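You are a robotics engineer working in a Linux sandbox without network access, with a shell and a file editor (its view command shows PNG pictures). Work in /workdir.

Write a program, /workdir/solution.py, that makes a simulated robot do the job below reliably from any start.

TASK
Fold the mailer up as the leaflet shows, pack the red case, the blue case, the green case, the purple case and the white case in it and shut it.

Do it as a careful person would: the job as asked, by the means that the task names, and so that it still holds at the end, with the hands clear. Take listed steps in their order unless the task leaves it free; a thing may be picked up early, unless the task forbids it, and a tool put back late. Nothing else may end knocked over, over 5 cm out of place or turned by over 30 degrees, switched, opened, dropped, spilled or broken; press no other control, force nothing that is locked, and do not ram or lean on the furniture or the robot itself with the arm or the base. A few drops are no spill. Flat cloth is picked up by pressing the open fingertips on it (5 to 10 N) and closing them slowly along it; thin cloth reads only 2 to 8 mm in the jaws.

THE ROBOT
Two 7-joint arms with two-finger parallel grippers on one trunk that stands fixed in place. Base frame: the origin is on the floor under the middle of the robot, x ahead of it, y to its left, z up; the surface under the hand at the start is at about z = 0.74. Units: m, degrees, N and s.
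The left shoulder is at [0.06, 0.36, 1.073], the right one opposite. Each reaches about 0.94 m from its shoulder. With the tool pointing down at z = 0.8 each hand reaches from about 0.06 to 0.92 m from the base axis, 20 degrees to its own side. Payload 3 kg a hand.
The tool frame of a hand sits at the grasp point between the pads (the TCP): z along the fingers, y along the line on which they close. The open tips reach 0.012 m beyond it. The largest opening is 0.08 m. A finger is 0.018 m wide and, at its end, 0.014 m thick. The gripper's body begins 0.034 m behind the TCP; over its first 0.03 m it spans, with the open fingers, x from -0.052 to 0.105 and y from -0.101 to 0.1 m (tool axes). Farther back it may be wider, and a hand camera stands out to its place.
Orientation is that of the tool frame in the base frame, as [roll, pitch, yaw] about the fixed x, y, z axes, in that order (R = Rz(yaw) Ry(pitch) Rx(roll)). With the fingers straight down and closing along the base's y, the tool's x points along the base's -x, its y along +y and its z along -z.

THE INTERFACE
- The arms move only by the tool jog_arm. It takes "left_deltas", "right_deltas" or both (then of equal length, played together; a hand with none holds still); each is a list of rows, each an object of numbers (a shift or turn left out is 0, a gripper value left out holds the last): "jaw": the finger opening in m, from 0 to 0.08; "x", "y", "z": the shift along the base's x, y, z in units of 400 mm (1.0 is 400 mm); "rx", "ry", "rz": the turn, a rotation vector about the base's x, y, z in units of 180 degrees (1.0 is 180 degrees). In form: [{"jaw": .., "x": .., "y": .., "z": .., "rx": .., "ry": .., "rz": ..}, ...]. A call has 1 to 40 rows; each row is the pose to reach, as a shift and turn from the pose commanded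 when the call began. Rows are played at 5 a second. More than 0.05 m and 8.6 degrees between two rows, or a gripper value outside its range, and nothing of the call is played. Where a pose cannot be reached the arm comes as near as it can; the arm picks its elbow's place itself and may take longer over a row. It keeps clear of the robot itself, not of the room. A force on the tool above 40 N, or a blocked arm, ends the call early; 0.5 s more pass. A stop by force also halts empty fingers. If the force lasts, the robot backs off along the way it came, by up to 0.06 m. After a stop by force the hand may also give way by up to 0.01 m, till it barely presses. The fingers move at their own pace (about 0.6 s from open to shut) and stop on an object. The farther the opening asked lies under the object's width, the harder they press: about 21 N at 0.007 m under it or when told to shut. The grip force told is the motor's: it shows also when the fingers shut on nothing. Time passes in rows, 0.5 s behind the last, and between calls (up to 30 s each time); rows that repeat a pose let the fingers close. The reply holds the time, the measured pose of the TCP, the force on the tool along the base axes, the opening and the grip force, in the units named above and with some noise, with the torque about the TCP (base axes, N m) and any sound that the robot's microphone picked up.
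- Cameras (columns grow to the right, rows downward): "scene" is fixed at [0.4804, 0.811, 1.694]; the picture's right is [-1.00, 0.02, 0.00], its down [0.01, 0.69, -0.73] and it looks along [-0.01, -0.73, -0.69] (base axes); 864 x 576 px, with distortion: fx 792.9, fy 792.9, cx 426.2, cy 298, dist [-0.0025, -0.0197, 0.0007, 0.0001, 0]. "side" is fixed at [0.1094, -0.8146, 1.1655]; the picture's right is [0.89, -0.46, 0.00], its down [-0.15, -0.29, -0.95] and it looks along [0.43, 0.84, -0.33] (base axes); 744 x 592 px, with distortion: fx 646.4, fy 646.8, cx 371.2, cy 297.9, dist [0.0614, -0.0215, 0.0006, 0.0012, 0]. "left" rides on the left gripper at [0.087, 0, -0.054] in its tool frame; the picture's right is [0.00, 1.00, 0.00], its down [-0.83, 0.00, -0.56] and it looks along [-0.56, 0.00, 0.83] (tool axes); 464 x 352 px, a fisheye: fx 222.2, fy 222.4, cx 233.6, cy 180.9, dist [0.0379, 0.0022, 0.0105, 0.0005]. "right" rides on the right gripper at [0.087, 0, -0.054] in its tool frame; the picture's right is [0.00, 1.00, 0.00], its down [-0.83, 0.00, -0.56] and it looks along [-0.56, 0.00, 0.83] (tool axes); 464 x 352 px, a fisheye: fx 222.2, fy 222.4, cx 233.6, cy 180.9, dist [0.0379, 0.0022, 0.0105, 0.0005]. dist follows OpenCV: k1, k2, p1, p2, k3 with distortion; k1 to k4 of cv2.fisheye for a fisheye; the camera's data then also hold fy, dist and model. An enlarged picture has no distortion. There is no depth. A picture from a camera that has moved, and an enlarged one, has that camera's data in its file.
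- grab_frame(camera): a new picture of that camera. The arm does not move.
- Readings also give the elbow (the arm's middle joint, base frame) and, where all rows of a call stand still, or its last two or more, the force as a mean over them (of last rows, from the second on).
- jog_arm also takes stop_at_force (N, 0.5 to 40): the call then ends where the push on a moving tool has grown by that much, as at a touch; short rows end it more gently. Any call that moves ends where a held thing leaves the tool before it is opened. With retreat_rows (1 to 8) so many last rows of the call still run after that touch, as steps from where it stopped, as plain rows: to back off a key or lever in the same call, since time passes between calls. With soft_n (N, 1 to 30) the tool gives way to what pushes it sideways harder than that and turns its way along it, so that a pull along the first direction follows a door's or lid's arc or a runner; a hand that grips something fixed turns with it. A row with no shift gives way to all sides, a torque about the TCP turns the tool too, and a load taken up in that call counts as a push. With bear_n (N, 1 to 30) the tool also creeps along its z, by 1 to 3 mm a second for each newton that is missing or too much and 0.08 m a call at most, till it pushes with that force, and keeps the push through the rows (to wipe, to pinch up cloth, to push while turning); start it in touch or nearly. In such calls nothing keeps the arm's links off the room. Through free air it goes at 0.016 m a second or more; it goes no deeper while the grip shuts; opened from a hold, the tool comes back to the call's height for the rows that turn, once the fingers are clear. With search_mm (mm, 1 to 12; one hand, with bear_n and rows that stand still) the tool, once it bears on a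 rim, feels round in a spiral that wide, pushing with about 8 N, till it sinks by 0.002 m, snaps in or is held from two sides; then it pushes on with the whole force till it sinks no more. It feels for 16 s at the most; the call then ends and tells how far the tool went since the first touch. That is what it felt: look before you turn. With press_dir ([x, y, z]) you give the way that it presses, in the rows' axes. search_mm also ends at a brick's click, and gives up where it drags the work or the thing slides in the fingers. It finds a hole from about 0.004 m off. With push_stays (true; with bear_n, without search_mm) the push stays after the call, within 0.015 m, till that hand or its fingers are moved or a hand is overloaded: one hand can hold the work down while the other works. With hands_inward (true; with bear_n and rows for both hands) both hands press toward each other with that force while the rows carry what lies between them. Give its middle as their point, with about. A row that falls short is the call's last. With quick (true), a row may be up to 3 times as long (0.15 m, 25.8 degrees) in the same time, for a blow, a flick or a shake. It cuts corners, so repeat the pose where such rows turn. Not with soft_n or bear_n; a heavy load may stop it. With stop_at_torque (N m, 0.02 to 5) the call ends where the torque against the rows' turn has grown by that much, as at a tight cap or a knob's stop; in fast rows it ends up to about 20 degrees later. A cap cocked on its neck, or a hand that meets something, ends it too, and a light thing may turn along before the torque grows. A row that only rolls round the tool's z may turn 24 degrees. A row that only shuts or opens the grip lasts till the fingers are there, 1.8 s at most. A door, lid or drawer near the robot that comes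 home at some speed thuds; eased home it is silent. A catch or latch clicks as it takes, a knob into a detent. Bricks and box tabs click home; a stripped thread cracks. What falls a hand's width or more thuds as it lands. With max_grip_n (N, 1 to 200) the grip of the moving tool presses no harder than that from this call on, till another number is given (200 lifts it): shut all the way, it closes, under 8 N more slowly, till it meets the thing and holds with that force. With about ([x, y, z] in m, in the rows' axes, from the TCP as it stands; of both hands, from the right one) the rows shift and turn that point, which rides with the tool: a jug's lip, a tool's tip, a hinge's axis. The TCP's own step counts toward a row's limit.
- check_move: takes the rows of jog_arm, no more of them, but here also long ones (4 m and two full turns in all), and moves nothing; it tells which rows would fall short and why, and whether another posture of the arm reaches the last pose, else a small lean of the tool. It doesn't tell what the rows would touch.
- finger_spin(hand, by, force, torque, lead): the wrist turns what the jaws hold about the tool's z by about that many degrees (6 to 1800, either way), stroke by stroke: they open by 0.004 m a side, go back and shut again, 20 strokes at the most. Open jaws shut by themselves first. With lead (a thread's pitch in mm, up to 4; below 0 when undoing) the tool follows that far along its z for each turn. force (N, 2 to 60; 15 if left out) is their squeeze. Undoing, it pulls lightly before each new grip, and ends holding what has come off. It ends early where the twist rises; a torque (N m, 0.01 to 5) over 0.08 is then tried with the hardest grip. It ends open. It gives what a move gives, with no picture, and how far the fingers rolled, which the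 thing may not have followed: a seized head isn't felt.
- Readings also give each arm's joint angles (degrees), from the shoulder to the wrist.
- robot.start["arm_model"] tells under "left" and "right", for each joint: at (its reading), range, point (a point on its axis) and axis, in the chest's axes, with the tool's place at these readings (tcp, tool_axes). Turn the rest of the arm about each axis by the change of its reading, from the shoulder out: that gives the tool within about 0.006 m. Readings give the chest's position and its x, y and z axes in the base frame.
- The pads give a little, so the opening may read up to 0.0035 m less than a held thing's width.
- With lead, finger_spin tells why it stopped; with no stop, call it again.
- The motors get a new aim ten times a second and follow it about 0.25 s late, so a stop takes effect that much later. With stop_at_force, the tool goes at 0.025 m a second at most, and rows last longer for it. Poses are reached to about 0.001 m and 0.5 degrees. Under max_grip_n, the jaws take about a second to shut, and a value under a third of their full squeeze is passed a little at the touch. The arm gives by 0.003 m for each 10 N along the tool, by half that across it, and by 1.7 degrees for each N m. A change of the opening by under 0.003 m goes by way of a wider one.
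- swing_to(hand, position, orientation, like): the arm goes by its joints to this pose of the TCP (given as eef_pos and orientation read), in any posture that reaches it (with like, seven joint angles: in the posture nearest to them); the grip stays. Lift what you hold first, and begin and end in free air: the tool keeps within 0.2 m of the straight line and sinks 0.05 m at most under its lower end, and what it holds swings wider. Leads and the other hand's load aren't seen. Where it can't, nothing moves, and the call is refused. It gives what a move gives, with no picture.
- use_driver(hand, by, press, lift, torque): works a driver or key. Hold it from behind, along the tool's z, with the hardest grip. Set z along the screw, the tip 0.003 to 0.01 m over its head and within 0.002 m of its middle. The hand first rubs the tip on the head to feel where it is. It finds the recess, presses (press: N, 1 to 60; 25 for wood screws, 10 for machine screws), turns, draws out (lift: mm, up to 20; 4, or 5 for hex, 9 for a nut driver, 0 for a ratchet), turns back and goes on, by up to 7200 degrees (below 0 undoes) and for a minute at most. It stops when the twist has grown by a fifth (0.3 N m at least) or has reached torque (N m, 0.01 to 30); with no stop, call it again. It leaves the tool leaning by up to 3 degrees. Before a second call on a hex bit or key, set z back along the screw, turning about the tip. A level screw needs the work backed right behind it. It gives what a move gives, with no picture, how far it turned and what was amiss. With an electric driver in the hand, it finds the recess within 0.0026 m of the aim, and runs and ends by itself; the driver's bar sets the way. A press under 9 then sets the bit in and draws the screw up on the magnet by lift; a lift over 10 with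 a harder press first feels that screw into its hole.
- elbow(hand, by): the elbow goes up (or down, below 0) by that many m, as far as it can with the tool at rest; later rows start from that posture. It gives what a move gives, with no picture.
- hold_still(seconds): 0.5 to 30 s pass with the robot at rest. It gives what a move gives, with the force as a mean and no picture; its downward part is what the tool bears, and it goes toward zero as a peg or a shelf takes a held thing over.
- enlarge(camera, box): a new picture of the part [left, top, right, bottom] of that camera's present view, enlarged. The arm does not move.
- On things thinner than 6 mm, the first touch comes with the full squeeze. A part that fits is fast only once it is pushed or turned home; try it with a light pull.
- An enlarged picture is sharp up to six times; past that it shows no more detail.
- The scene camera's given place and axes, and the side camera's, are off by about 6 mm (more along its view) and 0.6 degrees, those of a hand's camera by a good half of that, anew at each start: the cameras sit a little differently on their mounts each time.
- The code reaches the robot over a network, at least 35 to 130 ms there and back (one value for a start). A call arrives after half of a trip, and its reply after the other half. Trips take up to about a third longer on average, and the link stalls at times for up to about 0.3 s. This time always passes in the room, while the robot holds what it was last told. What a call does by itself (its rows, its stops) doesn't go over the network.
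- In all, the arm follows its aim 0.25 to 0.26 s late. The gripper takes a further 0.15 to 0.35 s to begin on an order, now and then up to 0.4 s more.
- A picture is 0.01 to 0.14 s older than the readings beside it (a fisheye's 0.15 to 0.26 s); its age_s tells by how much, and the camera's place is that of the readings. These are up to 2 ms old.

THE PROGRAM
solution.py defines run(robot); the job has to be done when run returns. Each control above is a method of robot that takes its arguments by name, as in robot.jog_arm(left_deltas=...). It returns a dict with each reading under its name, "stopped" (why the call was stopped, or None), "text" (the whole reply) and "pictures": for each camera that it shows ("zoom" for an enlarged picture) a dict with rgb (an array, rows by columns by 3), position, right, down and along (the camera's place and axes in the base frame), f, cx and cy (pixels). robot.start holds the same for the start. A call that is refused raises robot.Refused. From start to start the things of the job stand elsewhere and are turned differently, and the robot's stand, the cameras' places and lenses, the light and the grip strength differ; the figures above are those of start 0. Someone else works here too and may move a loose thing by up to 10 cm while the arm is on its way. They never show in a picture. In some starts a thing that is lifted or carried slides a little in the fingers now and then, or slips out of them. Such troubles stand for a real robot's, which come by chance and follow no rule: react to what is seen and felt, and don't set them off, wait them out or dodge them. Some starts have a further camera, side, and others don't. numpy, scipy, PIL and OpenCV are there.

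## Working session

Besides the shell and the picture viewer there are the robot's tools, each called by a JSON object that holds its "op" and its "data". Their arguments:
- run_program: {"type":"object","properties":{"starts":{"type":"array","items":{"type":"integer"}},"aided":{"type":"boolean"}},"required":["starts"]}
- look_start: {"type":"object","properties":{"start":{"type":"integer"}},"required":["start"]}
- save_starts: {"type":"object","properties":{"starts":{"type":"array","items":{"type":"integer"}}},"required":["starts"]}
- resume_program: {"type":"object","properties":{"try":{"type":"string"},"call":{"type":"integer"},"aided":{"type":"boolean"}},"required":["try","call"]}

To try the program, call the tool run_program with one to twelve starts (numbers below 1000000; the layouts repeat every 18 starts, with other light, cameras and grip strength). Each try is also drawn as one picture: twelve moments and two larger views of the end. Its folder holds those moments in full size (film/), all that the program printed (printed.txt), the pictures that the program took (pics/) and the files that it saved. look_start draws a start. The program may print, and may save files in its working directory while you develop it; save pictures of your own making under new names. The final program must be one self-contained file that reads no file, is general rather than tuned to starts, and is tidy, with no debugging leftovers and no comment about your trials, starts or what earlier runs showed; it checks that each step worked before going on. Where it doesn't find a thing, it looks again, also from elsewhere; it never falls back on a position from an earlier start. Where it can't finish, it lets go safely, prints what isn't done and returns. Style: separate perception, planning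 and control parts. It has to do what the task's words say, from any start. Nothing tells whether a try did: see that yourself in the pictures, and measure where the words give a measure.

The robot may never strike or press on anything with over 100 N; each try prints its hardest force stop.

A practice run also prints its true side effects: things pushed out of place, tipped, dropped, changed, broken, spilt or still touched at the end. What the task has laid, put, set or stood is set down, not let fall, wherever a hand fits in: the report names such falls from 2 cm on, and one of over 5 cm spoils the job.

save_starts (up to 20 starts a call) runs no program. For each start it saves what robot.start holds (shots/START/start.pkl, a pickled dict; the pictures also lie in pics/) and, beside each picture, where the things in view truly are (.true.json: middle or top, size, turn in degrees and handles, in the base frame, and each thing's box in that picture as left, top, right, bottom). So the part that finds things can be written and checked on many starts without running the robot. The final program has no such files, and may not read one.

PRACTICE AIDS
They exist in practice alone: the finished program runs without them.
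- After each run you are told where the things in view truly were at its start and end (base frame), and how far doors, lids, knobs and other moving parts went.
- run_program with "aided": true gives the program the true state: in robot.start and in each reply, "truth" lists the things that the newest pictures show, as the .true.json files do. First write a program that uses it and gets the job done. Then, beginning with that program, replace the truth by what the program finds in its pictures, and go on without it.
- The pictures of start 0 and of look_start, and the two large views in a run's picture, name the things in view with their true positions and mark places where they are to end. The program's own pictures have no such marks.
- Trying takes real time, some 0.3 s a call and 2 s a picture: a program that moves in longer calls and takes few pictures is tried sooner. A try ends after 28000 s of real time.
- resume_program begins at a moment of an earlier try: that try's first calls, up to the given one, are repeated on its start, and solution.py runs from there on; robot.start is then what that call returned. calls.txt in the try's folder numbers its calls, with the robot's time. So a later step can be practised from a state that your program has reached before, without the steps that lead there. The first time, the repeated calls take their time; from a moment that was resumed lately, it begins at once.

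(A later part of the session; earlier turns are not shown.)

{"op": "run_program", "data": {"starts": [27,30,32,33,34,28,35,36], "aided": true}}

```text
start 27: the program ran to its end; ended at 820 s after 348 calls; force stops 0; side effects: none; picture: runs/078_start27/film.png
truly, at the start (base frame, m): mailer middle [0.542, -0.014, 0.741], turned -102.0 degrees; red case middle [0.638, 0.187, 0.753], turned -157.0 degrees; mailer inside top [0.544, -0.014, 0.743], turned -102.0 degrees; blue case middle [0.459, 0.209, 0.753], turned 12.0 degrees; green case middle [0.747, 0.147, 0.753], turned -172.0 degrees; purple case middle [0.477, -0.196, 0.753], turned 113.0 degrees; white case middle [0.716, -0.213, 0.753], turned -132.0 degrees; claw ring pattern middle [0.611, 0.437, 0.766], turned -99.0 degrees; mailer left front ear middle [0.491, 0.114, 0.741], turned to 0.0 degrees (shut 90.0, open 0.0); mailer right back ear middle [0.592, -0.141, 0.741], turned to 0.0 degrees (shut 90.0, open 0.0); mailer right lid wing middle [0.665, -0.147, 0.741], turned to 0.0 degrees (shut 90.0, open 0.0); mailer left side middle [0.566, 0.099, 0.741], turned to 0.0 degrees (shut 90.0, open 0.0); claw ring pattern middle [0.611, 0.479, 0.766], turned -87.0 degrees; mailer right side middle [0.519, -0.126, 0.741], turned to 0.0 degrees (shut 90.0, open 0.0); wooden cloth tray middle [0.614, -0.37, 0.76], turned -90.0 degrees; claw ring pattern middle [0.611, 0.521, 0.766], turned -95.0 degrees
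truly, at the end (base frame, m): mailer middle [0.499, -0.017, 0.741], turned -92.0 degrees; red case middle [0.527, 0.029, 0.756], turned -92.0 degrees; mailer inside top [0.501, -0.017, 0.743], turned -92.0 degrees; blue case middle [0.482, 0.03, 0.756], turned 88.0 degrees; green case middle [0.524, -0.064, 0.756], turned 178.0 degrees; purple case middle [0.479, -0.062, 0.756], turned 88.0 degrees; white case middle [0.504, -0.018, 0.756], turned 178.0 degrees; wooden cloth tray middle [0.614, -0.37, 0.76], turned -90.0 degrees; claw ring pattern middle [0.611, 0.437, 0.766], turned -99.0 degrees; mailer right lid wing middle [0.501, -0.108, 0.766], turned to 94.4 degrees (shut 90.0, open 0.0); mailer right side middle [0.496, -0.113, 0.76], turned to 91.6 degrees (shut 90.0, open 0.0); claw ring pattern middle [0.611, 0.479, 0.766], turned -87.0 degrees; mailer right back ear middle [0.55, -0.093, 0.759], turned to 89.3 degrees (shut 90.0, open 0.0); mailer left lid wing middle [0.507, 0.074, 0.766], turned to 93.2 degrees (shut 90.0, open 0.0); mailer right front ear middle [0.443, -0.089, 0.759], turned to 89.5 degrees (shut 90.0, open 0.0); mailer left side middle [0.502, 0.079, 0.76], turned to 91.3 degrees (shut 90.0, open 0.0)
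truly, parts that move: mailer left front ear turns from 90 (shut) to 0 (open) degrees: 0 at the start, -62.2 to 150.3 on the way, 89.5 at the end; mailer right back ear turns from 90 (shut) to 0 (open) degrees: 0 at the start, -68.6 to 152.8 on the way, 89.3 at the end; mailer right lid wing turns from 90 (shut) to 0 (open) degrees: 0 at the start, 0 to 161 on the way, 94.4 at the end; mailer left side turns from 90 (shut) to 0 (open) degrees: 0 at the start, 0 to 155.2 on the way, 91.3 at the end; mailer right side turns from 90 (shut) to 0 (open) degrees: 0 at the start, 0 to 157.3 on the way, 91.6 at the end; mailer left back ear turns from 90 (shut) to 0 (open) degrees: 0 at the start, -62.2 to 155.6 on the way, 89.2 at the end; mailer back wall turns from 90 (shut) to 0 (open) degrees: -0 at the start, -5.3 to 90.7 on the way, 85.8 at the end; mailer right front ear turns from 90 (shut) to 0 (open) degrees: 0 at the start, -68.7 to 150.9 on the way, 89.5 at the end

start 30: the program ran to its end; ended at 1020 s after 450 calls; force stops 0; side effects: none; picture: runs/078_start30/film.png
truly, at the start (base frame, m): mailer middle [0.58, 0.129, 0.741], turned -82.0 degrees; red case middle [0.713, 0.365, 0.753], turned -81.0 degrees; mailer inside top [0.582, 0.129, 0.743], turned -82.0 degrees; blue case middle [0.8, 0.303, 0.753], turned 93.0 degrees; green case middle [0.502, 0.311, 0.753], turned -180.0 degrees; purple case middle [0.652, -0.108, 0.753], turned -115.0 degrees; white case middle [0.755, -0.066, 0.753], turned 52.0 degrees; claw ring pattern middle [0.611, 0.537, 0.766], turned -99.0 degrees; claw ring pattern middle [0.611, 0.579, 0.766], turned -87.0 degrees; mailer left side middle [0.564, 0.243, 0.741], turned to 0.0 degrees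 (shut 90.0, open 0.0); mailer left front ear middle [0.489, 0.232, 0.741], turned to 0.0 degrees (shut 90.0, open 0.0); claw ring pattern middle [0.611, 0.621, 0.766], turned -95.0 degrees; mailer left back ear middle [0.638, 0.253, 0.741], turned to 0.0 degrees (shut 90.0, open 0.0); drilled block middle [0.634, 0.6, 0.747], turned -90.0 degrees; casting flask middle [0.784, 0.53, 0.816], turned 90.0 degrees; claw ring pattern middle [0.611, 0.663, 0.766], turned -83.0 degrees
truly, at the end (base frame, m): mailer middle [0.545, 0.112, 0.741], turned -86.0 degrees; red case middle [0.574, 0.161, 0.756], turned 6.0 degrees; mailer inside top [0.547, 0.112, 0.743], turned -86.0 degrees; blue case middle [0.518, 0.155, 0.756], turned 94.0 degrees; green case middle [0.578, 0.067, 0.756], turned -87.0 degrees; purple case middle [0.524, 0.062, 0.756], turned -86.0 degrees; white case middle [0.551, 0.108, 0.756], turned -176.0 degrees; mailer left lid wing middle [0.589, 0.207, 0.818], turned to 90.1 degrees (shut 90.0, open 0.0); mailer right lid wing middle [0.601, 0.024, 0.818], turned to 90.2 degrees (shut 90.0, open 0.0); mailer lid flap middle [0.584, 0.115, 0.88], turned to 18.0 degrees (shut 90.0, open 0.0); mailer right side middle [0.552, 0.016, 0.76], turned to 90.9 degrees (shut 90.0, open 0.0); mailer lid middle [0.608, 0.116, 0.82], turned to 55.6 degrees (shut 90.0, open 0.0); mailer left side middle [0.538, 0.208, 0.76], turned to 90.7 degrees (shut 90.0, open 0.0); mailer left back ear middle [0.593, 0.191, 0.76], turned to 88.5 degrees (shut 90.0, open 0.0); mailer right back ear middle [0.604, 0.041, 0.759], turned to 88.7 degrees (shut 90.0, open 0.0); mailer right front ear middle [0.497, 0.035, 0.76], turned to 89.5 degrees (shut 90.0, open 0.0)
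truly, parts that move: mailer left side turns from 90 (shut) to 0 (open) degrees: 0 at the start, 0 to 157.9 on the way, 90.7 at the end; mailer left front ear turns from 90 (shut) to 0 (open) degrees: 0 at the start, -70.8 to 149.6 on the way, 89.5 at the end; mailer left back ear turns from 90 (shut) to 0 (open) degrees: 0 at the start, -70.7 to 159.7 on the way, 88.5 at the end; mailer back wall turns from 90 (shut) to 0 (open) degrees: -0 at the start, -4.7 to 91.1 on the way, 85.6 at the end; mailer front wall turns from 90 (shut) to 0 (open) degrees: -0 at the start, -0 to 91.4 on the way, 89.2 at the end; mailer wall top turns from 90 (shut) to 0 (open) degrees: -0 at the start, -0.6 to 98.8 on the way, 92 at the end; mailer inner wall turns from 90 (shut) to 0 (open) degrees: 0 at the start, -0.3 to 108.3 on the way, 86.9 at the end; mailer right side turns from 90 (shut) to 0 (open) degrees: 0 at the start, 0 to 155.4 on the way, 90.9 at the end
Looking again: stopped in row 7 (left hand): the held thing left the tool; the commanded pose is now the measured one
FAILED it did not work in 4 tries

start 32: the program ran to its end; ended at 875 s after 370 calls; force stops 0; side effects: none; picture: runs/078_start32/film.png
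truly, at the start (base frame, m): mailer middle [0.522, -0.089, 0.741], turned -92.0 degrees; red case middle [0.618, 0.11, 0.753], turned -34.0 degrees; mailer inside top [0.523, -0.089, 0.743], turned -92.0 degrees; blue case middle [0.728, 0.083, 0.753], turned -55.0 degrees; green case middle [0.456, 0.107, 0.753], turned -135.0 degrees; purple case middle [0.665, -0.279, 0.753], turned 9.0 degrees; white case middle [0.505, -0.34, 0.753], turned 123.0 degrees; wooden cloth tray middle [0.564, -0.47, 0.76], turned -90.0 degrees; mailer right back ear middle [0.592, -0.206, 0.741], turned to 0.0 degrees (shut 90.0, open 0.0); mailer right side middle [0.518, -0.204, 0.741], turned to 0.0 degrees (shut 90.0, open 0.0); mailer right lid wing middle [0.666, -0.199, 0.741], turned to 0.0 degrees (shut 90.0, open 0.0); mailer right front ear middle [0.442, -0.201, 0.741], turned to 0.0 degrees (shut 90.0, open 0.0); casting flask middle [0.734, 0.33, 0.816], turned 90.0 degrees; claw ring pattern middle [0.561, 0.337, 0.766], turned -99.0 degrees; mailer left back ear middle [0.6, 0.023, 0.741], turned to 0.0 degrees (shut 90.0, open 0.0); mailer left side middle [0.526, 0.026, 0.741], turned to 0.0 degrees (shut 90.0, open 0.0)
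truly, at the end (base frame, m): mailer middle [0.454, -0.098, 0.741], turned -87.0 degrees; red case middle [0.478, -0.05, 0.756], turned 93.0 degrees; mailer inside top [0.456, -0.098, 0.743], turned -87.0 degrees; blue case middle [0.431, -0.051, 0.756], turned -87.0 degrees; green case middle [0.482, -0.143, 0.756], turned -178.0 degrees; purple case middle [0.436, -0.145, 0.756], turned -88.0 degrees; white case middle [0.458, -0.096, 0.756], turned -88.0 degrees; claw ring pattern middle [0.561, 0.337, 0.766], turned -99.0 degrees; claw ring pattern middle [0.561, 0.379, 0.766], turned -87.0 degrees; mailer right lid wing middle [0.464, -0.189, 0.762], turned to 92.5 degrees (shut 90.0, open 0.0); mailer right side middle [0.458, -0.194, 0.76], turned to 91.7 degrees (shut 90.0, open 0.0); claw ring pattern middle [0.561, 0.421, 0.766], turned -95.0 degrees; mailer right back ear middle [0.511, -0.17, 0.759], turned to 89.3 degrees (shut 90.0, open 0.0); mailer right front ear middle [0.404, -0.174, 0.759], turned to 89.5 degrees (shut 90.0, open 0.0); drilled block middle [0.584, 0.4, 0.747], turned -90.0 degrees; casting flask middle [0.734, 0.33, 0.816], turned 90.0 degrees
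truly, parts that move: mailer right back ear turns from 90 (shut) to 0 (open) degrees: 0 at the start, -68.8 to 166.9 on the way, 89.3 at the end; mailer right side turns from 90 (shut) to 0 (open) degrees: 0 at the start, 0 to 157.3 on the way, 91.7 at the end; mailer right lid wing turns from 90 (shut) to 0 (open) degrees: 0 at the start, -0.1 to 156.4 on the way, 92.5 at the end; mailer right front ear turns from 90 (shut) to 0 (open) degrees: 0 at the start, -68.9 to 153.9 on the way, 89.5 at the end; mailer left back ear turns from 90 (shut) to 0 (open) degrees: 0 at the start, -56.9 to 151.8 on the way, 89.2 at the end; mailer left side turns from 90 (shut) to 0 (open) degrees: 0 at the start, 0 to 153.6 on the way, 90.3 at the end; mailer back wall turns from 90 (shut) to 0 (open) degrees: -0 at the start, -3.5 to 91 on the way, 86.3 at the end; mailer lid turns from 90 (shut) to 0 (open) degrees: -0 at the start, -3.3 to 96.6 on the way, 96.6 at the end
Looking again: something was in the way of the fingers

start 33: the program ran to its end; ended at 883 s after 373 calls; force stops 0; side effects: none; picture: runs/078_start33/film.png
truly, at the start (base frame, m): mailer middle [0.48, 0.108, 0.741], turned -108.0 degrees; red case middle [0.689, 0.217, 0.753], turned -117.0 degrees; mailer inside top [0.481, 0.108, 0.743], turned -108.0 degrees; blue case middle [0.541, 0.282, 0.753], turned -23.0 degrees; green case middle [0.722, 0.283, 0.753], turned 107.0 degrees; purple case middle [0.738, -0.173, 0.753], turned -35.0 degrees; white case middle [0.658, -0.157, 0.753], turned 106.0 degrees; mailer left front ear middle [0.442, 0.241, 0.741], turned to 0.0 degrees (shut 90.0, open 0.0); mailer left side middle [0.515, 0.218, 0.741], turned to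 0.0 degrees (shut 90.0, open 0.0); wooden cloth tray middle [0.564, -0.32, 0.76], turned -90.0 degrees; mailer left back ear middle [0.585, 0.195, 0.741], turned to 0.0 degrees (shut 90.0, open 0.0); mailer right lid wing middle [0.589, -0.037, 0.741], turned to 0.0 degrees (shut 90.0, open 0.0); claw ring pattern middle [0.561, 0.487, 0.766], turned -99.0 degrees; mailer front wall middle [0.408, 0.131, 0.741], turned to -0.0 degrees (shut 90.0, open 0.0); mailer wall top middle [0.387, 0.138, 0.741], turned to -0.0 degrees (shut 90.0, open 0.0); mailer inner wall middle [0.367, 0.144, 0.741], turned to -0.0 degrees (shut 90.0, open 0.0)
truly, at the end (base frame, m): mailer middle [0.441, 0.061, 0.741], turned -89.0 degrees; red case middle [0.465, 0.107, 0.756], turned 1.0 degrees; mailer inside top [0.443, 0.061, 0.743], turned -89.0 degrees; blue case middle [0.418, 0.107, 0.756], turned 91.0 degrees; green case middle [0.466, 0.014, 0.756], turned -179.0 degrees; purple case middle [0.422, 0.015, 0.756], turned -90.0 degrees; white case middle [0.444, 0.062, 0.756], turned -179.0 degrees; wooden cloth tray middle [0.564, -0.32, 0.76], turned -90.0 degrees; mailer left lid wing middle [0.446, 0.152, 0.763], turned to 94.7 degrees (shut 90.0, open 0.0); mailer left side middle [0.44, 0.157, 0.76], turned to 90.4 degrees (shut 90.0, open 0.0); mailer left back ear middle [0.494, 0.136, 0.76], turned to 89.2 degrees (shut 90.0, open 0.0); claw ring pattern middle [0.561, 0.487, 0.766], turned -99.0 degrees; mailer left front ear middle [0.387, 0.133, 0.76], turned to 89.5 degrees (shut 90.0, open 0.0); claw ring pattern middle [0.561, 0.529, 0.766], turned -87.0 degrees; mailer lid middle [0.449, 0.061, 0.776], turned to 96.4 degrees (shut 90.0, open 0.0); mailer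 back wall middle [0.499, 0.061, 0.76], turned to 86.3 degrees (shut 90.0, open 0.0)
truly, parts that move: mailer left front ear turns from 90 (shut) to 0 (open) degrees: 0 at the start, -68.3 to 142.6 on the way, 89.5 at the end; mailer left side turns from 90 (shut) to 0 (open) degrees: 0 at the start, 0 to 157.1 on the way, 90.4 at the end; mailer left back ear turns from 90 (shut) to 0 (open) degrees: 0 at the start, -68.2 to 161.8 on the way, 89.2 at the end; mailer right lid wing turns from 90 (shut) to 0 (open) degrees: 0 at the start, 0 to 160.3 on the way, 94.4 at the end; mailer front wall turns from 90 (shut) to 0 (open) degrees: -0 at the start, -0 to 91.4 on the way, 89.3 at the end; mailer wall top turns from 90 (shut) to 0 (open) degrees: -0 at the start, -0 to 99 on the way, 80.1 at the end; mailer inner wall turns from 90 (shut) to 0 (open) degrees: -0 at the start, -0 to 108 on the way, 98.6 at the end; mailer back wall turns from 90 (shut) to 0 (open) degrees: -0 at the start, -0.1 to 91.3 on the way, 86.3 at the end

start 34: the program ran to its end; ended at 986 s after 418 calls; force stops 0; side effects: parcel on the floor; ring case red on the floor; ring case blue on the floor; ring case green on the floor; ring case purple on the floor; ring case white on the floor; picture: runs/078_start34/film.png
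truly, at the start (base frame, m): mailer middle [0.587, 0.114, 0.741], turned -110.0 degrees; red case middle [0.63, 0.307, 0.753], turned -150.0 degrees; mailer inside top [0.588, 0.113, 0.743], turned -110.0 degrees; blue case middle [0.557, 0.307, 0.753], turned -52.0 degrees; green case middle [0.817, 0.286, 0.753], turned -79.0 degrees; purple case middle [0.726, -0.135, 0.753], turned 71.0 degrees; white case middle [0.83, -0.117, 0.753], turned 29.0 degrees; mailer right side middle [0.548, 0.005, 0.741], turned to 0.0 degrees (shut 90.0, open 0.0); mailer right back ear middle [0.618, -0.019, 0.741], turned to 0.0 degrees (shut 90.0, open 0.0); mailer right front ear middle [0.477, 0.031, 0.741], turned to 0.0 degrees (shut 90.0, open 0.0); mailer right lid wing middle [0.69, -0.035, 0.741], turned to 0.0 degrees (shut 90.0, open 0.0); wooden cloth tray middle [0.664, -0.27, 0.76], turned -90.0 degrees; mailer left front ear middle [0.554, 0.247, 0.741], turned to 0.0 degrees (shut 90.0, open 0.0); mailer back wall middle [0.658, 0.088, 0.741], turned to -0.0 degrees (shut 90.0, open 0.0); claw ring pattern middle [0.661, 0.537, 0.766], turned -99.0 degrees; mailer front wall middle [0.516, 0.139, 0.741], turned to -0.0 degrees (shut 90.0, open 0.0)
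truly, at the end (base frame, m): mailer middle [0.399, -0.047, 0.067], turned -122.0 degrees; red case middle [0.345, 0.067, 0.018], turned 62.0 degrees; blue case middle [0.397, 0.096, 0.013], turned -146.0 degrees; green case middle [0.281, -0.04, 0.02], turned 94.0 degrees; purple case middle [0.375, -0.051, 0.013], turned -176.0 degrees; white case middle [0.37, 0.045, 0.013], turned 65.0 degrees; wooden cloth tray middle [0.664, -0.27, 0.76], turned -90.0 degrees
truly, parts that move: mailer right side turns from 90 (shut) to 0 (open) degrees: 0 at the start, 0 to 156.8 on the way, 91.9 at the end; mailer right back ear turns from 90 (shut) to 0 (open) degrees: 0 at the start, -67.1 to 163.6 on the way, 89.3 at the end; mailer right front ear turns from 90 (shut) to 0 (open) degrees: 0 at the start, -67.1 to 154.1 on the way, 89.5 at the end; mailer right lid wing turns from 90 (shut) to 0 (open) degrees: 0 at the start, 0 to 158.7 on the way, 94.6 at the end; mailer left front ear turns from 90 (shut) to 0 (open) degrees: 0 at the start, -62.1 to 149.5 on the way, 89.5 at the end; mailer back wall turns from 90 (shut) to 0 (open) degrees: -0 at the start, -0.7 to 91.4 on the way, 86.1 at the end; mailer front wall turns from 90 (shut) to 0 (open) degrees: -0 at the start, -0.6 to 91.7 on the way, 89.3 at the end; mailer left side turns from 90 (shut) to 0 (open) degrees: 0 at the start, 0 to 155.2 on the way, 91.2 at the end
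FAILED the mailer could not be made out

start 28: the program ran to its end; ended at 824 s after 362 calls; force stops 0; side effects: none; picture: runs/078_start28/film.png
truly, at the start (base frame, m): mailer middle [0.6, -0.054, 0.741], turned -79.0 degrees; red case middle [0.487, 0.157, 0.753], turned 23.0 degrees; mailer inside top [0.601, -0.054, 0.743], turned -79.0 degrees; blue case middle [0.717, 0.18, 0.753], turned 103.0 degrees; green case middle [0.788, 0.208, 0.753], turned -72.0 degrees; purple case middle [0.496, -0.229, 0.753], turned -119.0 degrees; white case middle [0.822, -0.175, 0.753], turned -138.0 degrees; claw ring pattern middle [0.611, 0.437, 0.766], turned -99.0 degrees; mailer right side middle [0.622, -0.167, 0.741], turned to 0.0 degrees (shut 90.0, open 0.0); mailer right front ear middle [0.548, -0.181, 0.741], turned to 0.0 degrees (shut 90.0, open 0.0); claw ring pattern middle [0.611, 0.479, 0.766], turned -87.0 degrees; mailer right back ear middle [0.695, -0.152, 0.741], turned to 0.0 degrees (shut 90.0, open 0.0); mailer left front ear middle [0.503, 0.044, 0.741], turned to 0.0 degrees (shut 90.0, open 0.0); mailer left side middle [0.577, 0.059, 0.741], turned to 0.0 degrees (shut 90.0, open 0.0); mailer front wall middle [0.526, -0.069, 0.741], turned to -0.0 degrees (shut 90.0, open 0.0); mailer left back ear middle [0.65, 0.073, 0.741], turned to 0.0 degrees (shut 90.0, open 0.0)
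truly, at the end (base frame, m): mailer middle [0.499, -0.018, 0.741], turned -95.0 degrees; red case middle [0.484, 0.029, 0.756], turned -5.0 degrees; mailer inside top [0.501, -0.019, 0.743], turned -95.0 degrees; blue case middle [0.529, 0.026, 0.756], turned 85.0 degrees; green case middle [0.524, -0.066, 0.756], turned -5.0 degrees; purple case middle [0.476, -0.064, 0.756], turned -96.0 degrees; white case middle [0.504, -0.018, 0.756], turned -95.0 degrees; wooden cloth tray middle [0.614, -0.37, 0.76], turned -90.0 degrees; claw ring pattern middle [0.611, 0.437, 0.766], turned -99.0 degrees; mailer right side middle [0.491, -0.115, 0.76], turned to 90.1 degrees (shut 90.0, open 0.0); mailer right lid wing middle [0.497, -0.11, 0.763], turned to 93.8 degrees (shut 90.0, open 0.0); claw ring pattern middle [0.611, 0.479, 0.766], turned -87.0 degrees; mailer right back ear middle [0.546, -0.098, 0.76], turned to 89.2 degrees (shut 90.0, open 0.0); mailer right front ear middle [0.44, -0.087, 0.76], turned to 89.5 degrees (shut 90.0, open 0.0); mailer left side middle [0.507, 0.078, 0.76], turned to 90.2 degrees (shut 90.0, open 0.0); mailer left lid wing middle [0.512, 0.072, 0.763], turned to 92.4 degrees (shut 90.0, open 0.0)
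truly, parts that move: mailer right side turns from 90 (shut) to 0 (open) degrees: 0 at the start, 0 to 152.2 on the way, 90.1 at the end; mailer right front ear turns from 90 (shut) to 0 (open) degrees: 0 at the start, -51.9 to 151.2 on the way, 89.5 at the end; mailer right back ear turns from 90 (shut) to 0 (open) degrees: 0 at the start, -51.9 to 150.8 on the way, 89.2 at the end; mailer left front ear turns from 90 (shut) to 0 (open) degrees: 0 at the start, -64 to 142.9 on the way, 89.5 at the end; mailer left side turns from 90 (shut) to 0 (open) degrees: 0 at the start, 0 to 155.8 on the way, 90.2 at the end; mailer front wall turns from 90 (shut) to 0 (open) degrees: -0 at the start, -0 to 91.4 on the way, 89.3 at the end; mailer left back ear turns from 90 (shut) to 0 (open) degrees: 0 at the start, -64 to 163.4 on the way, 89.2 at the end; mailer wall top turns from 90 (shut) to 0 (open) degrees: -0 at the start, -0.4 to 98.6 on the way, 79.2 at the end

start 35: the program ran to its end; ended at 1097 s after 488 calls; force stops 0; side effects: none; picture: runs/078_start35/film.png
truly, at the start (base frame, m): mailer middle [0.554, 0.025, 0.741], turned -105.0 degrees; red case middle [0.465, 0.237, 0.753], turned 150.0 degrees; mailer inside top [0.556, 0.025, 0.743], turned -105.0 degrees; blue case middle [0.662, 0.213, 0.753], turned 30.0 degrees; green case middle [0.826, 0.091, 0.753], turned 2.0 degrees; purple case middle [0.523, -0.152, 0.753], turned -89.0 degrees; white case middle [0.697, -0.232, 0.753], turned -113.0 degrees; claw ring pattern middle [0.611, 0.437, 0.766], turned -99.0 degrees; wooden cloth tray middle [0.614, -0.37, 0.76], turned -90.0 degrees; mailer left front ear middle [0.511, 0.156, 0.741], turned to 0.0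 degrees (shut 90.0, open 0.0); claw ring pattern middle [0.611, 0.479, 0.766], turned -87.0 degrees; mailer left side middle [0.584, 0.136, 0.741], turned to 0.0 degrees (shut 90.0, open 0.0); claw ring pattern middle [0.611, 0.521, 0.766], turned -95.0 degrees; mailer right lid wing middle [0.67, -0.115, 0.741], turned to 0.0 degrees (shut 90.0, open 0.0); mailer right back ear middle [0.597, -0.105, 0.741], turned to 0.0 degrees (shut 90.0, open 0.0); drilled block middle [0.634, 0.5, 0.747], turned -90.0 degrees
truly, at the end (base frame, m): mailer middle [0.543, 0.008, 0.741], turned -91.0 degrees; red case middle [0.522, 0.055, 0.756], turned 89.0 degrees; mailer inside top [0.545, 0.008, 0.743], turned -91.0 degrees; blue case middle [0.575, 0.056, 0.756], turned 89.0 degrees; green case middle [0.563, -0.035, 0.756], turned -5.0 degrees; purple case middle [0.517, -0.037, 0.756], turned 171.0 degrees; white case middle [0.551, 0.01, 0.756], turned -91.0 degrees; mailer left lid wing middle [0.595, 0.099, 0.818], turned to 91.7 degrees (shut 90.0, open 0.0); mailer right lid wing middle [0.593, -0.084, 0.818], turned to 92.3 degrees (shut 90.0, open 0.0); mailer lid flap middle [0.585, 0.007, 0.881], turned to 15.6 degrees (shut 90.0, open 0.0); mailer left side middle [0.544, 0.104, 0.76], turned to 91.5 degrees (shut 90.0, open 0.0); mailer right side middle [0.542, -0.088, 0.76], turned to 91.6 degrees (shut 90.0, open 0.0); mailer lid middle [0.608, 0.007, 0.82], turned to 55.1 degrees (shut 90.0, open 0.0); mailer left back ear middle [0.598, 0.082, 0.759], turned to 88.6 degrees (shut 90.0, open 0.0); mailer right back ear middle [0.596, -0.067, 0.759], turned to 88.8 degrees (shut 90.0, open 0.0); mailer left front ear middle [0.491, 0.082, 0.759], turned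 to 89.5 degrees (shut 90.0, open 0.0)
truly, parts that move: mailer left front ear turns from 90 (shut) to 0 (open) degrees: 0 at the start, -68.4 to 150.7 on the way, 89.5 at the end; mailer left side turns from 90 (shut) to 0 (open) degrees: 0 at the start, 0 to 157.2 on the way, 91.5 at the end; mailer right lid wing turns from 90 (shut) to 0 (open) degrees: 0 at the start, 0 to 158.5 on the way, 92.3 at the end; mailer right back ear turns from 90 (shut) to 0 (open) degrees: 0 at the start, -68.5 to 159.2 on the way, 88.8 at the end; mailer right side turns from 90 (shut) to 0 (open) degrees: 0 at the start, 0 to 157.2 on the way, 91.6 at the end; mailer left back ear turns from 90 (shut) to 0 (open) degrees: 0 at the start, -68.4 to 154.1 on the way, 88.6 at the end; mailer front wall turns from 90 (shut) to 0 (open) degrees: -0 at the start, -0 to 91.7 on the way, 89.2 at the end; mailer right front ear turns from 90 (shut) to 0 (open) degrees: 0 at the start, -68.6 to 148 on the way, 89.5 at the end
Looking again: something was in the way of the fingers
Looking again: stopped in row 11 (left hand): the held thing left the tool; the commanded pose is now the measured one
Looking again: the flap would not go in
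FAILED it did not work in 4 tries

start 36: the program ran to its end; ended at 942 s after 399 calls; force stops 0; side effects: none; picture: runs/078_start36/film.png
truly, at the start (base frame, m): mailer middle [0.489, -0.114, 0.741], turned -69.0 degrees; red case middle [0.492, 0.09, 0.753], turned -16.0 degrees; mailer inside top [0.49, -0.113, 0.743], turned -69.0 degrees; blue case middle [0.728, 0.063, 0.753], turned -87.0 degrees; green case middle [0.41, 0.102, 0.753], turned -126.0 degrees; purple case middle [0.701, -0.251, 0.753], turned 151.0 degrees; white case middle [0.586, -0.29, 0.753], turned -14.0 degrees; mailer left back ear middle [0.517, 0.02, 0.741], turned to 0.0 degrees (shut 90.0, open 0.0); mailer left lid wing middle [0.589, 0.037, 0.741], turned to 0.0 degrees (shut 90.0, open 0.0); mailer right front ear middle [0.459, -0.248, 0.741], turned to 0.0 degrees (shut 90.0, open 0.0); mailer right side middle [0.53, -0.221, 0.741], turned to 0.0 degrees (shut 90.0, open 0.0); mailer left side middle [0.447, -0.006, 0.741], turned to 0.0 degrees (shut 90.0, open 0.0); wooden cloth tray middle [0.564, -0.42, 0.76], turned -90.0 degrees; mailer wall top middle [0.398, -0.149, 0.741], turned to -0.0 degrees (shut 90.0, open 0.0); mailer front wall middle [0.418, -0.141, 0.741], turned to -0.0 degrees (shut 90.0, open 0.0); mailer inner wall middle [0.378, -0.156, 0.741], turned to -0.0 degrees (shut 90.0, open 0.0)
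truly, at the end (base frame, m): mailer middle [0.458, -0.075, 0.741], turned -91.0 degrees; red case middle [0.483, -0.029, 0.756], turned 89.0 degrees; mailer inside top [0.46, -0.075, 0.743], turned -91.0 degrees; blue case middle [0.438, -0.028, 0.756], turned -1.0 degrees; green case middle [0.437, -0.121, 0.756], turned -93.0 degrees; purple case middle [0.481, -0.122, 0.756], turned -3.0 degrees; white case middle [0.461, -0.075, 0.756], turned -2.0 degrees; claw ring pattern middle [0.561, 0.387, 0.766], turned -99.0 degrees; claw ring pattern middle [0.561, 0.429, 0.766], turned -87.0 degrees; mailer right lid wing middle [0.461, -0.166, 0.764], turned to 94.1 degrees (shut 90.0, open 0.0); mailer right side middle [0.456, -0.171, 0.76], turned to 91.8 degrees (shut 90.0, open 0.0); mailer right back ear middle [0.51, -0.151, 0.759], turned to 89.3 degrees (shut 90.0, open 0.0); wooden cloth tray middle [0.564, -0.42, 0.76], turned -90.0 degrees; claw ring pattern middle [0.561, 0.471, 0.766], turned -95.0 degrees; mailer right front ear middle [0.403, -0.147, 0.759], turned to 89.5 degrees (shut 90.0, open 0.0); casting flask middle [0.734, 0.38, 0.816], turned 90.0 degrees
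truly, parts that move: mailer left back ear turns from 90 (shut) to 0 (open) degrees: 0 at the start, -69.3 to 166.8 on the way, 89.3 at the end; mailer left lid wing turns from 90 (shut) to 0 (open) degrees: 0 at the start, 0 to 158.4 on the way, 93.2 at the end; mailer right front ear turns from 90 (shut) to 0 (open) degrees: 0 at the start, -66.4 to 151.7 on the way, 89.5 at the end; mailer right side turns from 90 (shut) to 0 (open) degrees: 0 at the start, 0 to 156.5 on the way, 91.8 at the end; mailer left side turns from 90 (shut) to 0 (open) degrees: 0 at the start, -0.1 to 157.5 on the way, 91.9 at the end; mailer wall top turns from 90 (shut) to 0 (open) degrees: -0 at the start, -0.1 to 99.3 on the way, 80.1 at the end; mailer front wall turns from 90 (shut) to 0 (open) degrees: -0 at the start, -0 to 91.7 on the way, 89.3 at the end; mailer inner wall turns from 90 (shut) to 0 (open) degrees: -0 at the start, -0 to 106.7 on the way, 98.6 at the end
Looking again: stopped in row 4 (left hand): the held thing left the tool; the commanded pose is now the measured one
```

```bash
cd /workdir && ./lg 078_start34 8 xxx | head -48; ./lg 078_start30 8 | head -60
```

```text
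== 078_start34
#### 8 shutting the lid (call 381, 865 s)
382 871s _cross<travel |l 261,101.5,200.3 F-0,1,-0 j79.3/0 |r 0,-84.2,58.7 F0,-1,-1 j79.7/0 | 
383 872s descend<lower |r 0,-85.5,35.0 F1,0,0 j79.7/0 | 
384 874s stop_front<shut_lid |r 0,-70.8,33.8 F0,-0,0 j79.7/0 |  M0.7,2.6,-77 t0
385 878s _cross<travel |l 1,207.7,73.3 F-0,-0,0 j0.0/16 | 
386 880s descend<lower |l 0,206.5,52.5 F0,-0,0 j0.0/16 | 
387 885s swing_lid_over<shut_lid |l -0,60.4,104.7 F1,2,-1 j0.0/16 |r y-73.7 F3 | bw=86 l=7 M-1.2,4.1,-76 t11
388 890s swing_lid_over<shut_lid |l -0,18.9,74.7 F-1,7,6 j0.0/16 |r y-75.0 F6 | bw=91 l=67 be+=102 M1.4,1.6,-75 t12
389 891s steer<tuck_flap |l 0,17.6,74.4 F-1,9,7 j0.0/16 |r y-76.2 F8 | 
390 892s tuck_flap<<genexpr> |l y13.4 F3 |r 0,-88.2,77.8 F0,0,-1 j79.7/0 | l=58 f=62 be+=95 M4.6,-17.2,-76 t0
391 896s tuck_flap<<genexpr> |l y15.1 F5 |r 0,-57.6,64.2 F2,-4,-1 j80.1/1 | bw=89 f=123
392 898s tuck_flap<<genexpr> |l 0,16.9,70.7 F0,2,2 j0.0/16 |r 0,-53.9,59.2 F-1,-3,1 j79.9/0 | l=60 f=125
393 899s tuck_flap<<genexpr> |l -0,16.5,69.2 F1,2,5 j0.0/16 |r -0,-54.1,54.7 F0,-3,0 j79.6/0 | l=64
394 900s tuck_flap<<genexpr> |l -0,16.9,68.8 F-2,2,13 j0.0/16 |r 0,-55.7,53.9 F-0,-2,-2 j79.5/0 | f=121
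395 902s tuck_flap<<genexpr> |l 0,17.6,68.4 F-4,3,23 j0.0/16 |r 0,-57.3,53.8 F-0,-2,-5 j79.6/0 | bw=86 l=67 f=117
396 903s steer<tuck_flap |l -0,14.3,69.6 F-1,3,7 j0.0/16 |r y-58.5 F3 | bw=88 l=63 f=120
397 905s tuck_flap<<genexpr> |l y13.4 F8 |r -0,-86.9,76.7 F-1,-0,-0 j79.5/0 | f=60
398 909s tuck_flap<<genexpr> |l y14.5 F8 |r 0,-56.3,63.6 F-1,-3,-1 j79.5/0 | f=129
399 910s tuck_flap<<genexpr> |l 0,16.5,69.3 F2,2,5 j0.0/15 |r -0,-52.9,60.1 F-0,-3,0 j79.4/1 | l=66 f=132
400 911s tuck_flap<<genexpr> |l -0,16.4,67.4 F1,2,4 j0.0/16 |r -1,-53.0,54.8 F-1,-3,0 j79.4/0 | bw=86 l=70
401 913s tuck_flap<<genexpr> |l -0,16.2,67.5 F-1,3,6 j0.0/16 |r 0,-54.8,54.7 F-1,-3,-1 j79.6/1 | f=128
402 914s tuck_flap<<genexpr> |l -0,16.6,67.1 F-2,2,12 j0.0/16 |r 1,-56.0,54.0 F-0,-2,-3 j79.4/0 | f=125
403 916s tuck_flap<<genexpr> |l 0,15.7,64.0 F-1,3,16 j0.0/16 |r 0,-58.0,55.0 F-0,-2,-4 j79.4/0 | l=77 f=132
404 917s shut_lid<shut |l y10.9 F5 |r -0,-99.9,46.9 F0,-0,0 j79.3/0 | l=84 f=91
405 918s steer<press_home |l -0,12.1,59.7 F1,-1,5 j0.0/16 | l=86 f=88 be+=92
406 920s steer<press_home |l -0,11.2,56.7 F1,-2,5 j0.0/16 | l=92 be+=89
407 921s steer<press_home |l -0,11.3,54.1 F0,-2,4 j0.0/16 | l=96 f=84
408 927s wait<press_home |l y14.0 F4 | 
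409 930s shut_lid<shut |l 1,43.4,122.5 F-0,0,-0 j0.0/15 |  M-100.9,-90.9,-122 t136 heard: thud, thud, thud
410 934s _cross<travel |l -127,71.6,169.5 F-0,0,0 j80.1/0 |r 127,14.9,170.3 F0,0,0 j79.3/0 | 
  FIT 2v matched 0.27 cpu 15.4 err [28.2 94.9 29.9] w+=103/95 w-=107/95 f=65/84 bw=90/86 l=0/96
413 953s _cross<travel |l -140,12.5,149.6 F0,0,-1 j80.1/0 |r 113,-43.9,150.1 F0,0,0 j79.3/0 | 
  FIT 4v matched 0.50 cpu 32.7 err [-67.3 106.6 122.5] w+=103/95 w-=107/95 f=65/84 bw=90/86 l=60/96
416 986s _cross<travel |l -52,132.3,330.2 F0,0,1 j80.1/0 |r 241,66.8,329.4 F0,0,0 j79.3/0 | 
  FIT 6v matched 0.48 cpu 64.6 err [-79.9 106.1 122.2] w+=103/95 w-=107/95 f=64/84 bw=59/86 l=-2/96
== 078_start30
#### 8 shutting the lid (call 326, 749 s)
328 757s descend<lower |r -0,-85.1,34.1 F0,-0,0 j80.0/0 | 
329 759s stop_front<shut_lid |r -0,-71.8,34.1 F0,-0,0 j80.0/0 | 
331 764s descend<lower |l 1,207.1,48.8 F-0,-0,-0 j0.0/29 | 
332 770s swing_lid_over<shut_lid |l 1,60.6,104.9 F-0,1,0 j0.0/28 | bw=91 l=8 M1.1,1.9,-87 t3
333 774s swing_lid_over<shut_lid |l 0,16.9,74.1 F1,3,2 j0.0/29 |r y-73.8 F4 | l=62 M1.2,-1.1,-87 t0
334 776s steer<tuck_flap |l -0,15.8,71.7 F1,3,2 j0.0/29 |r y-73.6 F3 | l=66
335 778s tuck_flap<<genexpr> |r 0,-87.5,79.2 F1,-0,0 j80.0/0 | 
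336 781s tuck_flap<<genexpr> |l y15.2 F3 |r 0,-58.3,64.3 F0,-3,-0 j80.0/0 | bw=88 l=72 f=89 M1.1,1.9,-88 t0
337 783s tuck_flap<<genexpr> |l -1,16.7,71.1 F1,2,2 j0.0/29 |r -0,-54.2,60.6 F-0,-2,0 j80.0/0 | l=76 M-0.9,6.1,-88 t0
338 784s tuck_flap<<genexpr> |l -0,17.1,69.5 F-1,1,5 j0.0/29 |r 0,-55.8,53.7 F-0,-1,1 j80.0/0 | wt=82 bw=84 l=79 f=83
339 786s tuck_flap<<genexpr> |l -0,17.2,69.2 F-2,3,12 j0.0/30 |r -0,-56.9,54.7 F0,-0,-0 j80.0/0 | 
340 787s tuck_flap<<genexpr> |l 0,17.1,68.8 F-5,6,21 j0.0/29 |r -1,-57.5,54.9 F0,0,-0 j80.0/0 | f=80
341 788s steer<tuck_flap |l -0,13.9,69.5 F1,4,5 j0.0/30 |r y-59.1 F2 | 
342 790s tuck_flap<<genexpr> |l y13.6 F6 |r -1,-88.2,77.4 F1,1,0 j80.0/0 |  M0.0,2.9,-88 t0
343 794s tuck_flap<<genexpr> |l y13.7 F6 |r 1,-55.8,63.8 F-1,-1,0 j80.0/0 | f=78
344 795s tuck_flap<<genexpr> |l 0,15.0,69.4 F-0,1,3 j0.0/29 |r -1,-54.7,62.6 F1,-3,6 j80.0/0 | 
345 797s tuck_flap<<genexpr> |l -0,15.4,69.1 F2,2,4 j0.0/30 |r -1,-55.5,55.0 F0,-6,9 j80.0/0 | wt=92 iw=87 l=81 f=83
346 798s tuck_flap<<genexpr> |l -0,15.2,68.8 F-1,1,11 j0.0/29 |r -1,-55.7,54.8 F-1,-4,6 j80.0/0 | 
347 799s tuck_flap<<genexpr> |l -0,15.4,68.6 F-4,-3,23 j0.0/29 |r 2,-56.5,52.6 F-0,-1,2 j80.0/0 | 
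348 800s steer<tuck_flap |l -0,14.2,69.0 F0,1,4 j0.0/29 |r y-57.6 F3 | 
349 802s tuck_flap<<genexpr> |r -1,-87.7,78.3 F1,-1,0 j80.0/0 | f=62 be-=89
350 806s tuck_flap<<genexpr> |r 2,-53.6,64.5 F-1,-3,1 j80.0/0 | f=69 M-0.1,5.8,-88 t0
351 808s tuck_flap<<genexpr> |l 1,15.7,69.5 F0,-0,0 j0.0/29 |r 0,-51.3,60.0 F-0,-1,3 j80.0/0 |  M1.3,11.0,-88 t0
352 809s tuck_flap<<genexpr> |l -0,15.5,69.4 F1,-0,2 j0.0/29 |r 0,-54.4,55.5 F0,-2,5 j80.0/0 | f=66
353 810s tuck_flap<<genexpr> |l -0,15.0,67.6 F-1,1,8 j0.0/28 |r 0,-55.2,54.3 F0,-3,4 j80.0/0 | l=84 f=61
354 812s tuck_flap<<genexpr> |l -0,13.8,62.7 F-0,-0,4 j0.0/29 |r 1,-56.4,53.8 F-0,0,-0 j80.0/0 | l=88 f=43
355 813s tuck_flap<<genexpr> |l 0,14.6,63.3 F-1,-1,2 j0.0/29 |r -0,-58.2,54.9 F0,-0,-0 j80.0/0 | f=46 M1.4,13.0,-88 t0
356 815s shut_lid<shut |r 1,-99.4,46.1 F1,0,1 j80.0/0 | 
357 816s steer<press_home |l -1,12.3,61.5 F-0,-0,6 j0.0/29 | f=40
358 817s steer<press_home |l -0,12.5,59.2 F-3,-0,10 j0.0/30 | l=90 f=26
359 819s steer<press_home |l -0,11.9,56.2 F-2,-3,14 j0.0/29 | l=93 f=0 w+=93
360 824s wait<press_home |l y13.4 F13 | 
361 827s shut_lid<shut |l 2,42.4,120.1 F0,1,0 j0.0/29 | l=63 f=18 M0.7,9.9,-87 t0
  FIT 2v matched 0.81 cpu 3.9 err [-0.4 -1.1 -0.2] be+=96/88 be-=96/89 wt=81/92 iw=97/86 w+=104/93 w-=107/94 f=63/18 bw=54/86 l=54/55
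  CASES  red:[533. 160.] m0.89 e4.2 a1
  CASES  blue:[483. 148.] m0.88 e4.6 a-1
  CASES  white:[511. 108.] m0.89 e3.3 a0
366 842s descend<lower |r 0,-85.8,34.1 F1,1,-0 j80.0/0 | bw=52
367 844s stop_front<shut_lid |r 0,-69.9,34.5 F-0,-0,0 j80.0/0 |  M0.9,4.4,-87 t0
369 850s descend<lower |l 0,94.9,95.5 F0,1,-0 j0.0/33 | 
370 853s swing_lid_over<shut_lid |l 1,17.3,73.1 F-1,1,-0 j0.0/32 | bw=84 l=74 w+=91
371 854s swing_lid_over<shut_lid |l 1,16.6,71.4 F-1,1,2 j0.0/32 | l=76 w-=93
372 856s steer<tuck_flap |l -0,15.0,73.4 F1,1,1 j0.0/32 | 
373 857s tuck_flap<<genexpr> |r 1,-86.2,76.1 F1,-1,-0 j80.0/0 | bw=82 M1.0,-0.7,-87 t0
374 861s tuck_flap<<genexpr> |l y19.1 F11 |r -0,-58.6,64.5 F1,-8,-3 j80.0/0 | l=73 f=67
375 862s tuck_flap<<genexpr> |l 0,20.6,75.2 F1,9,18 j0.0/33 |r 0,-55.0,56.7 F-1,-10,-6 j80.0/0 | f=74
376 864s tuck_flap<<genexpr> |l 0,20.1,74.7 F2,11,22 j0.0/32 |r -0,-53.7,54.3 F-0,-11,-8 j80.0/0 | l=75 f=78 M-0.9,4.4,-87 t0
377 865s steer<tuck_flap |l 0,17.5,75.5 F-3,10,15 j0.0/33 |r y-56.1 F11 | 
378 867s tuck_flap<<genexpr> |r -1,-86.5,79.3 F-1,-1,0 j80.0/0 | bw=84 l=81 f=19 M2.0,-0.7,-87 t0
379 871s tuck_flap<<genexpr> |r -0,-55.6,64.9 F-1,-1,1 j80.0/0 | l=84 f=38 M1.5,9.3,-87 t0
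380 872s tuck_flap<<genexpr> |l 1,18.5,69.7 F-0,0,-0 j0.0/32 |r -0,-50.4,59.9 F0,-0,1 j80.0/0 | l=86 M-2.4,15.5,-87 t0
381 874s tuck_flap<<genexpr> |l 0,17.1,69.0 F-0,0,0 j0.0/33 |r -0,-52.4,54.6 F-1,-0,1 j80.0/0 | 
382 875s tuck_flap<<genexpr> |l -0,17.1,66.1 F-0,0,-0 j0.0/33 |r -0,-54.6,54.7 F-0,-1,1 j80.0/0 | 
383 876s tuck_flap<<genexpr> |l 0,16.6,65.1 F-0,-0,-0 j0.0/32 |r -0,-53.9,54.3 F-0,-1,1 j80.0/0 |  M-2.3,17.5,-87 t0
384 878s tuck_flap<<genexpr> |l -1,16.4,63.4 F1,0,1 j0.0/32 |r 1,-57.7,53.4 F0,-0,-0 j80.0/0 | f=32
385 879s shut_lid<shut |r 1,-97.8,47.6 F-0,1,0 j80.0/0 | l=88
386 880s steer<press_home |l 0,12.6,60.6 F1,0,2 j0.0/32 | l=90 f=30
387 882s steer<press_home |l 0,12.0,58.8 F1,0,4 j0.0/32 | bw=86 f=20
```

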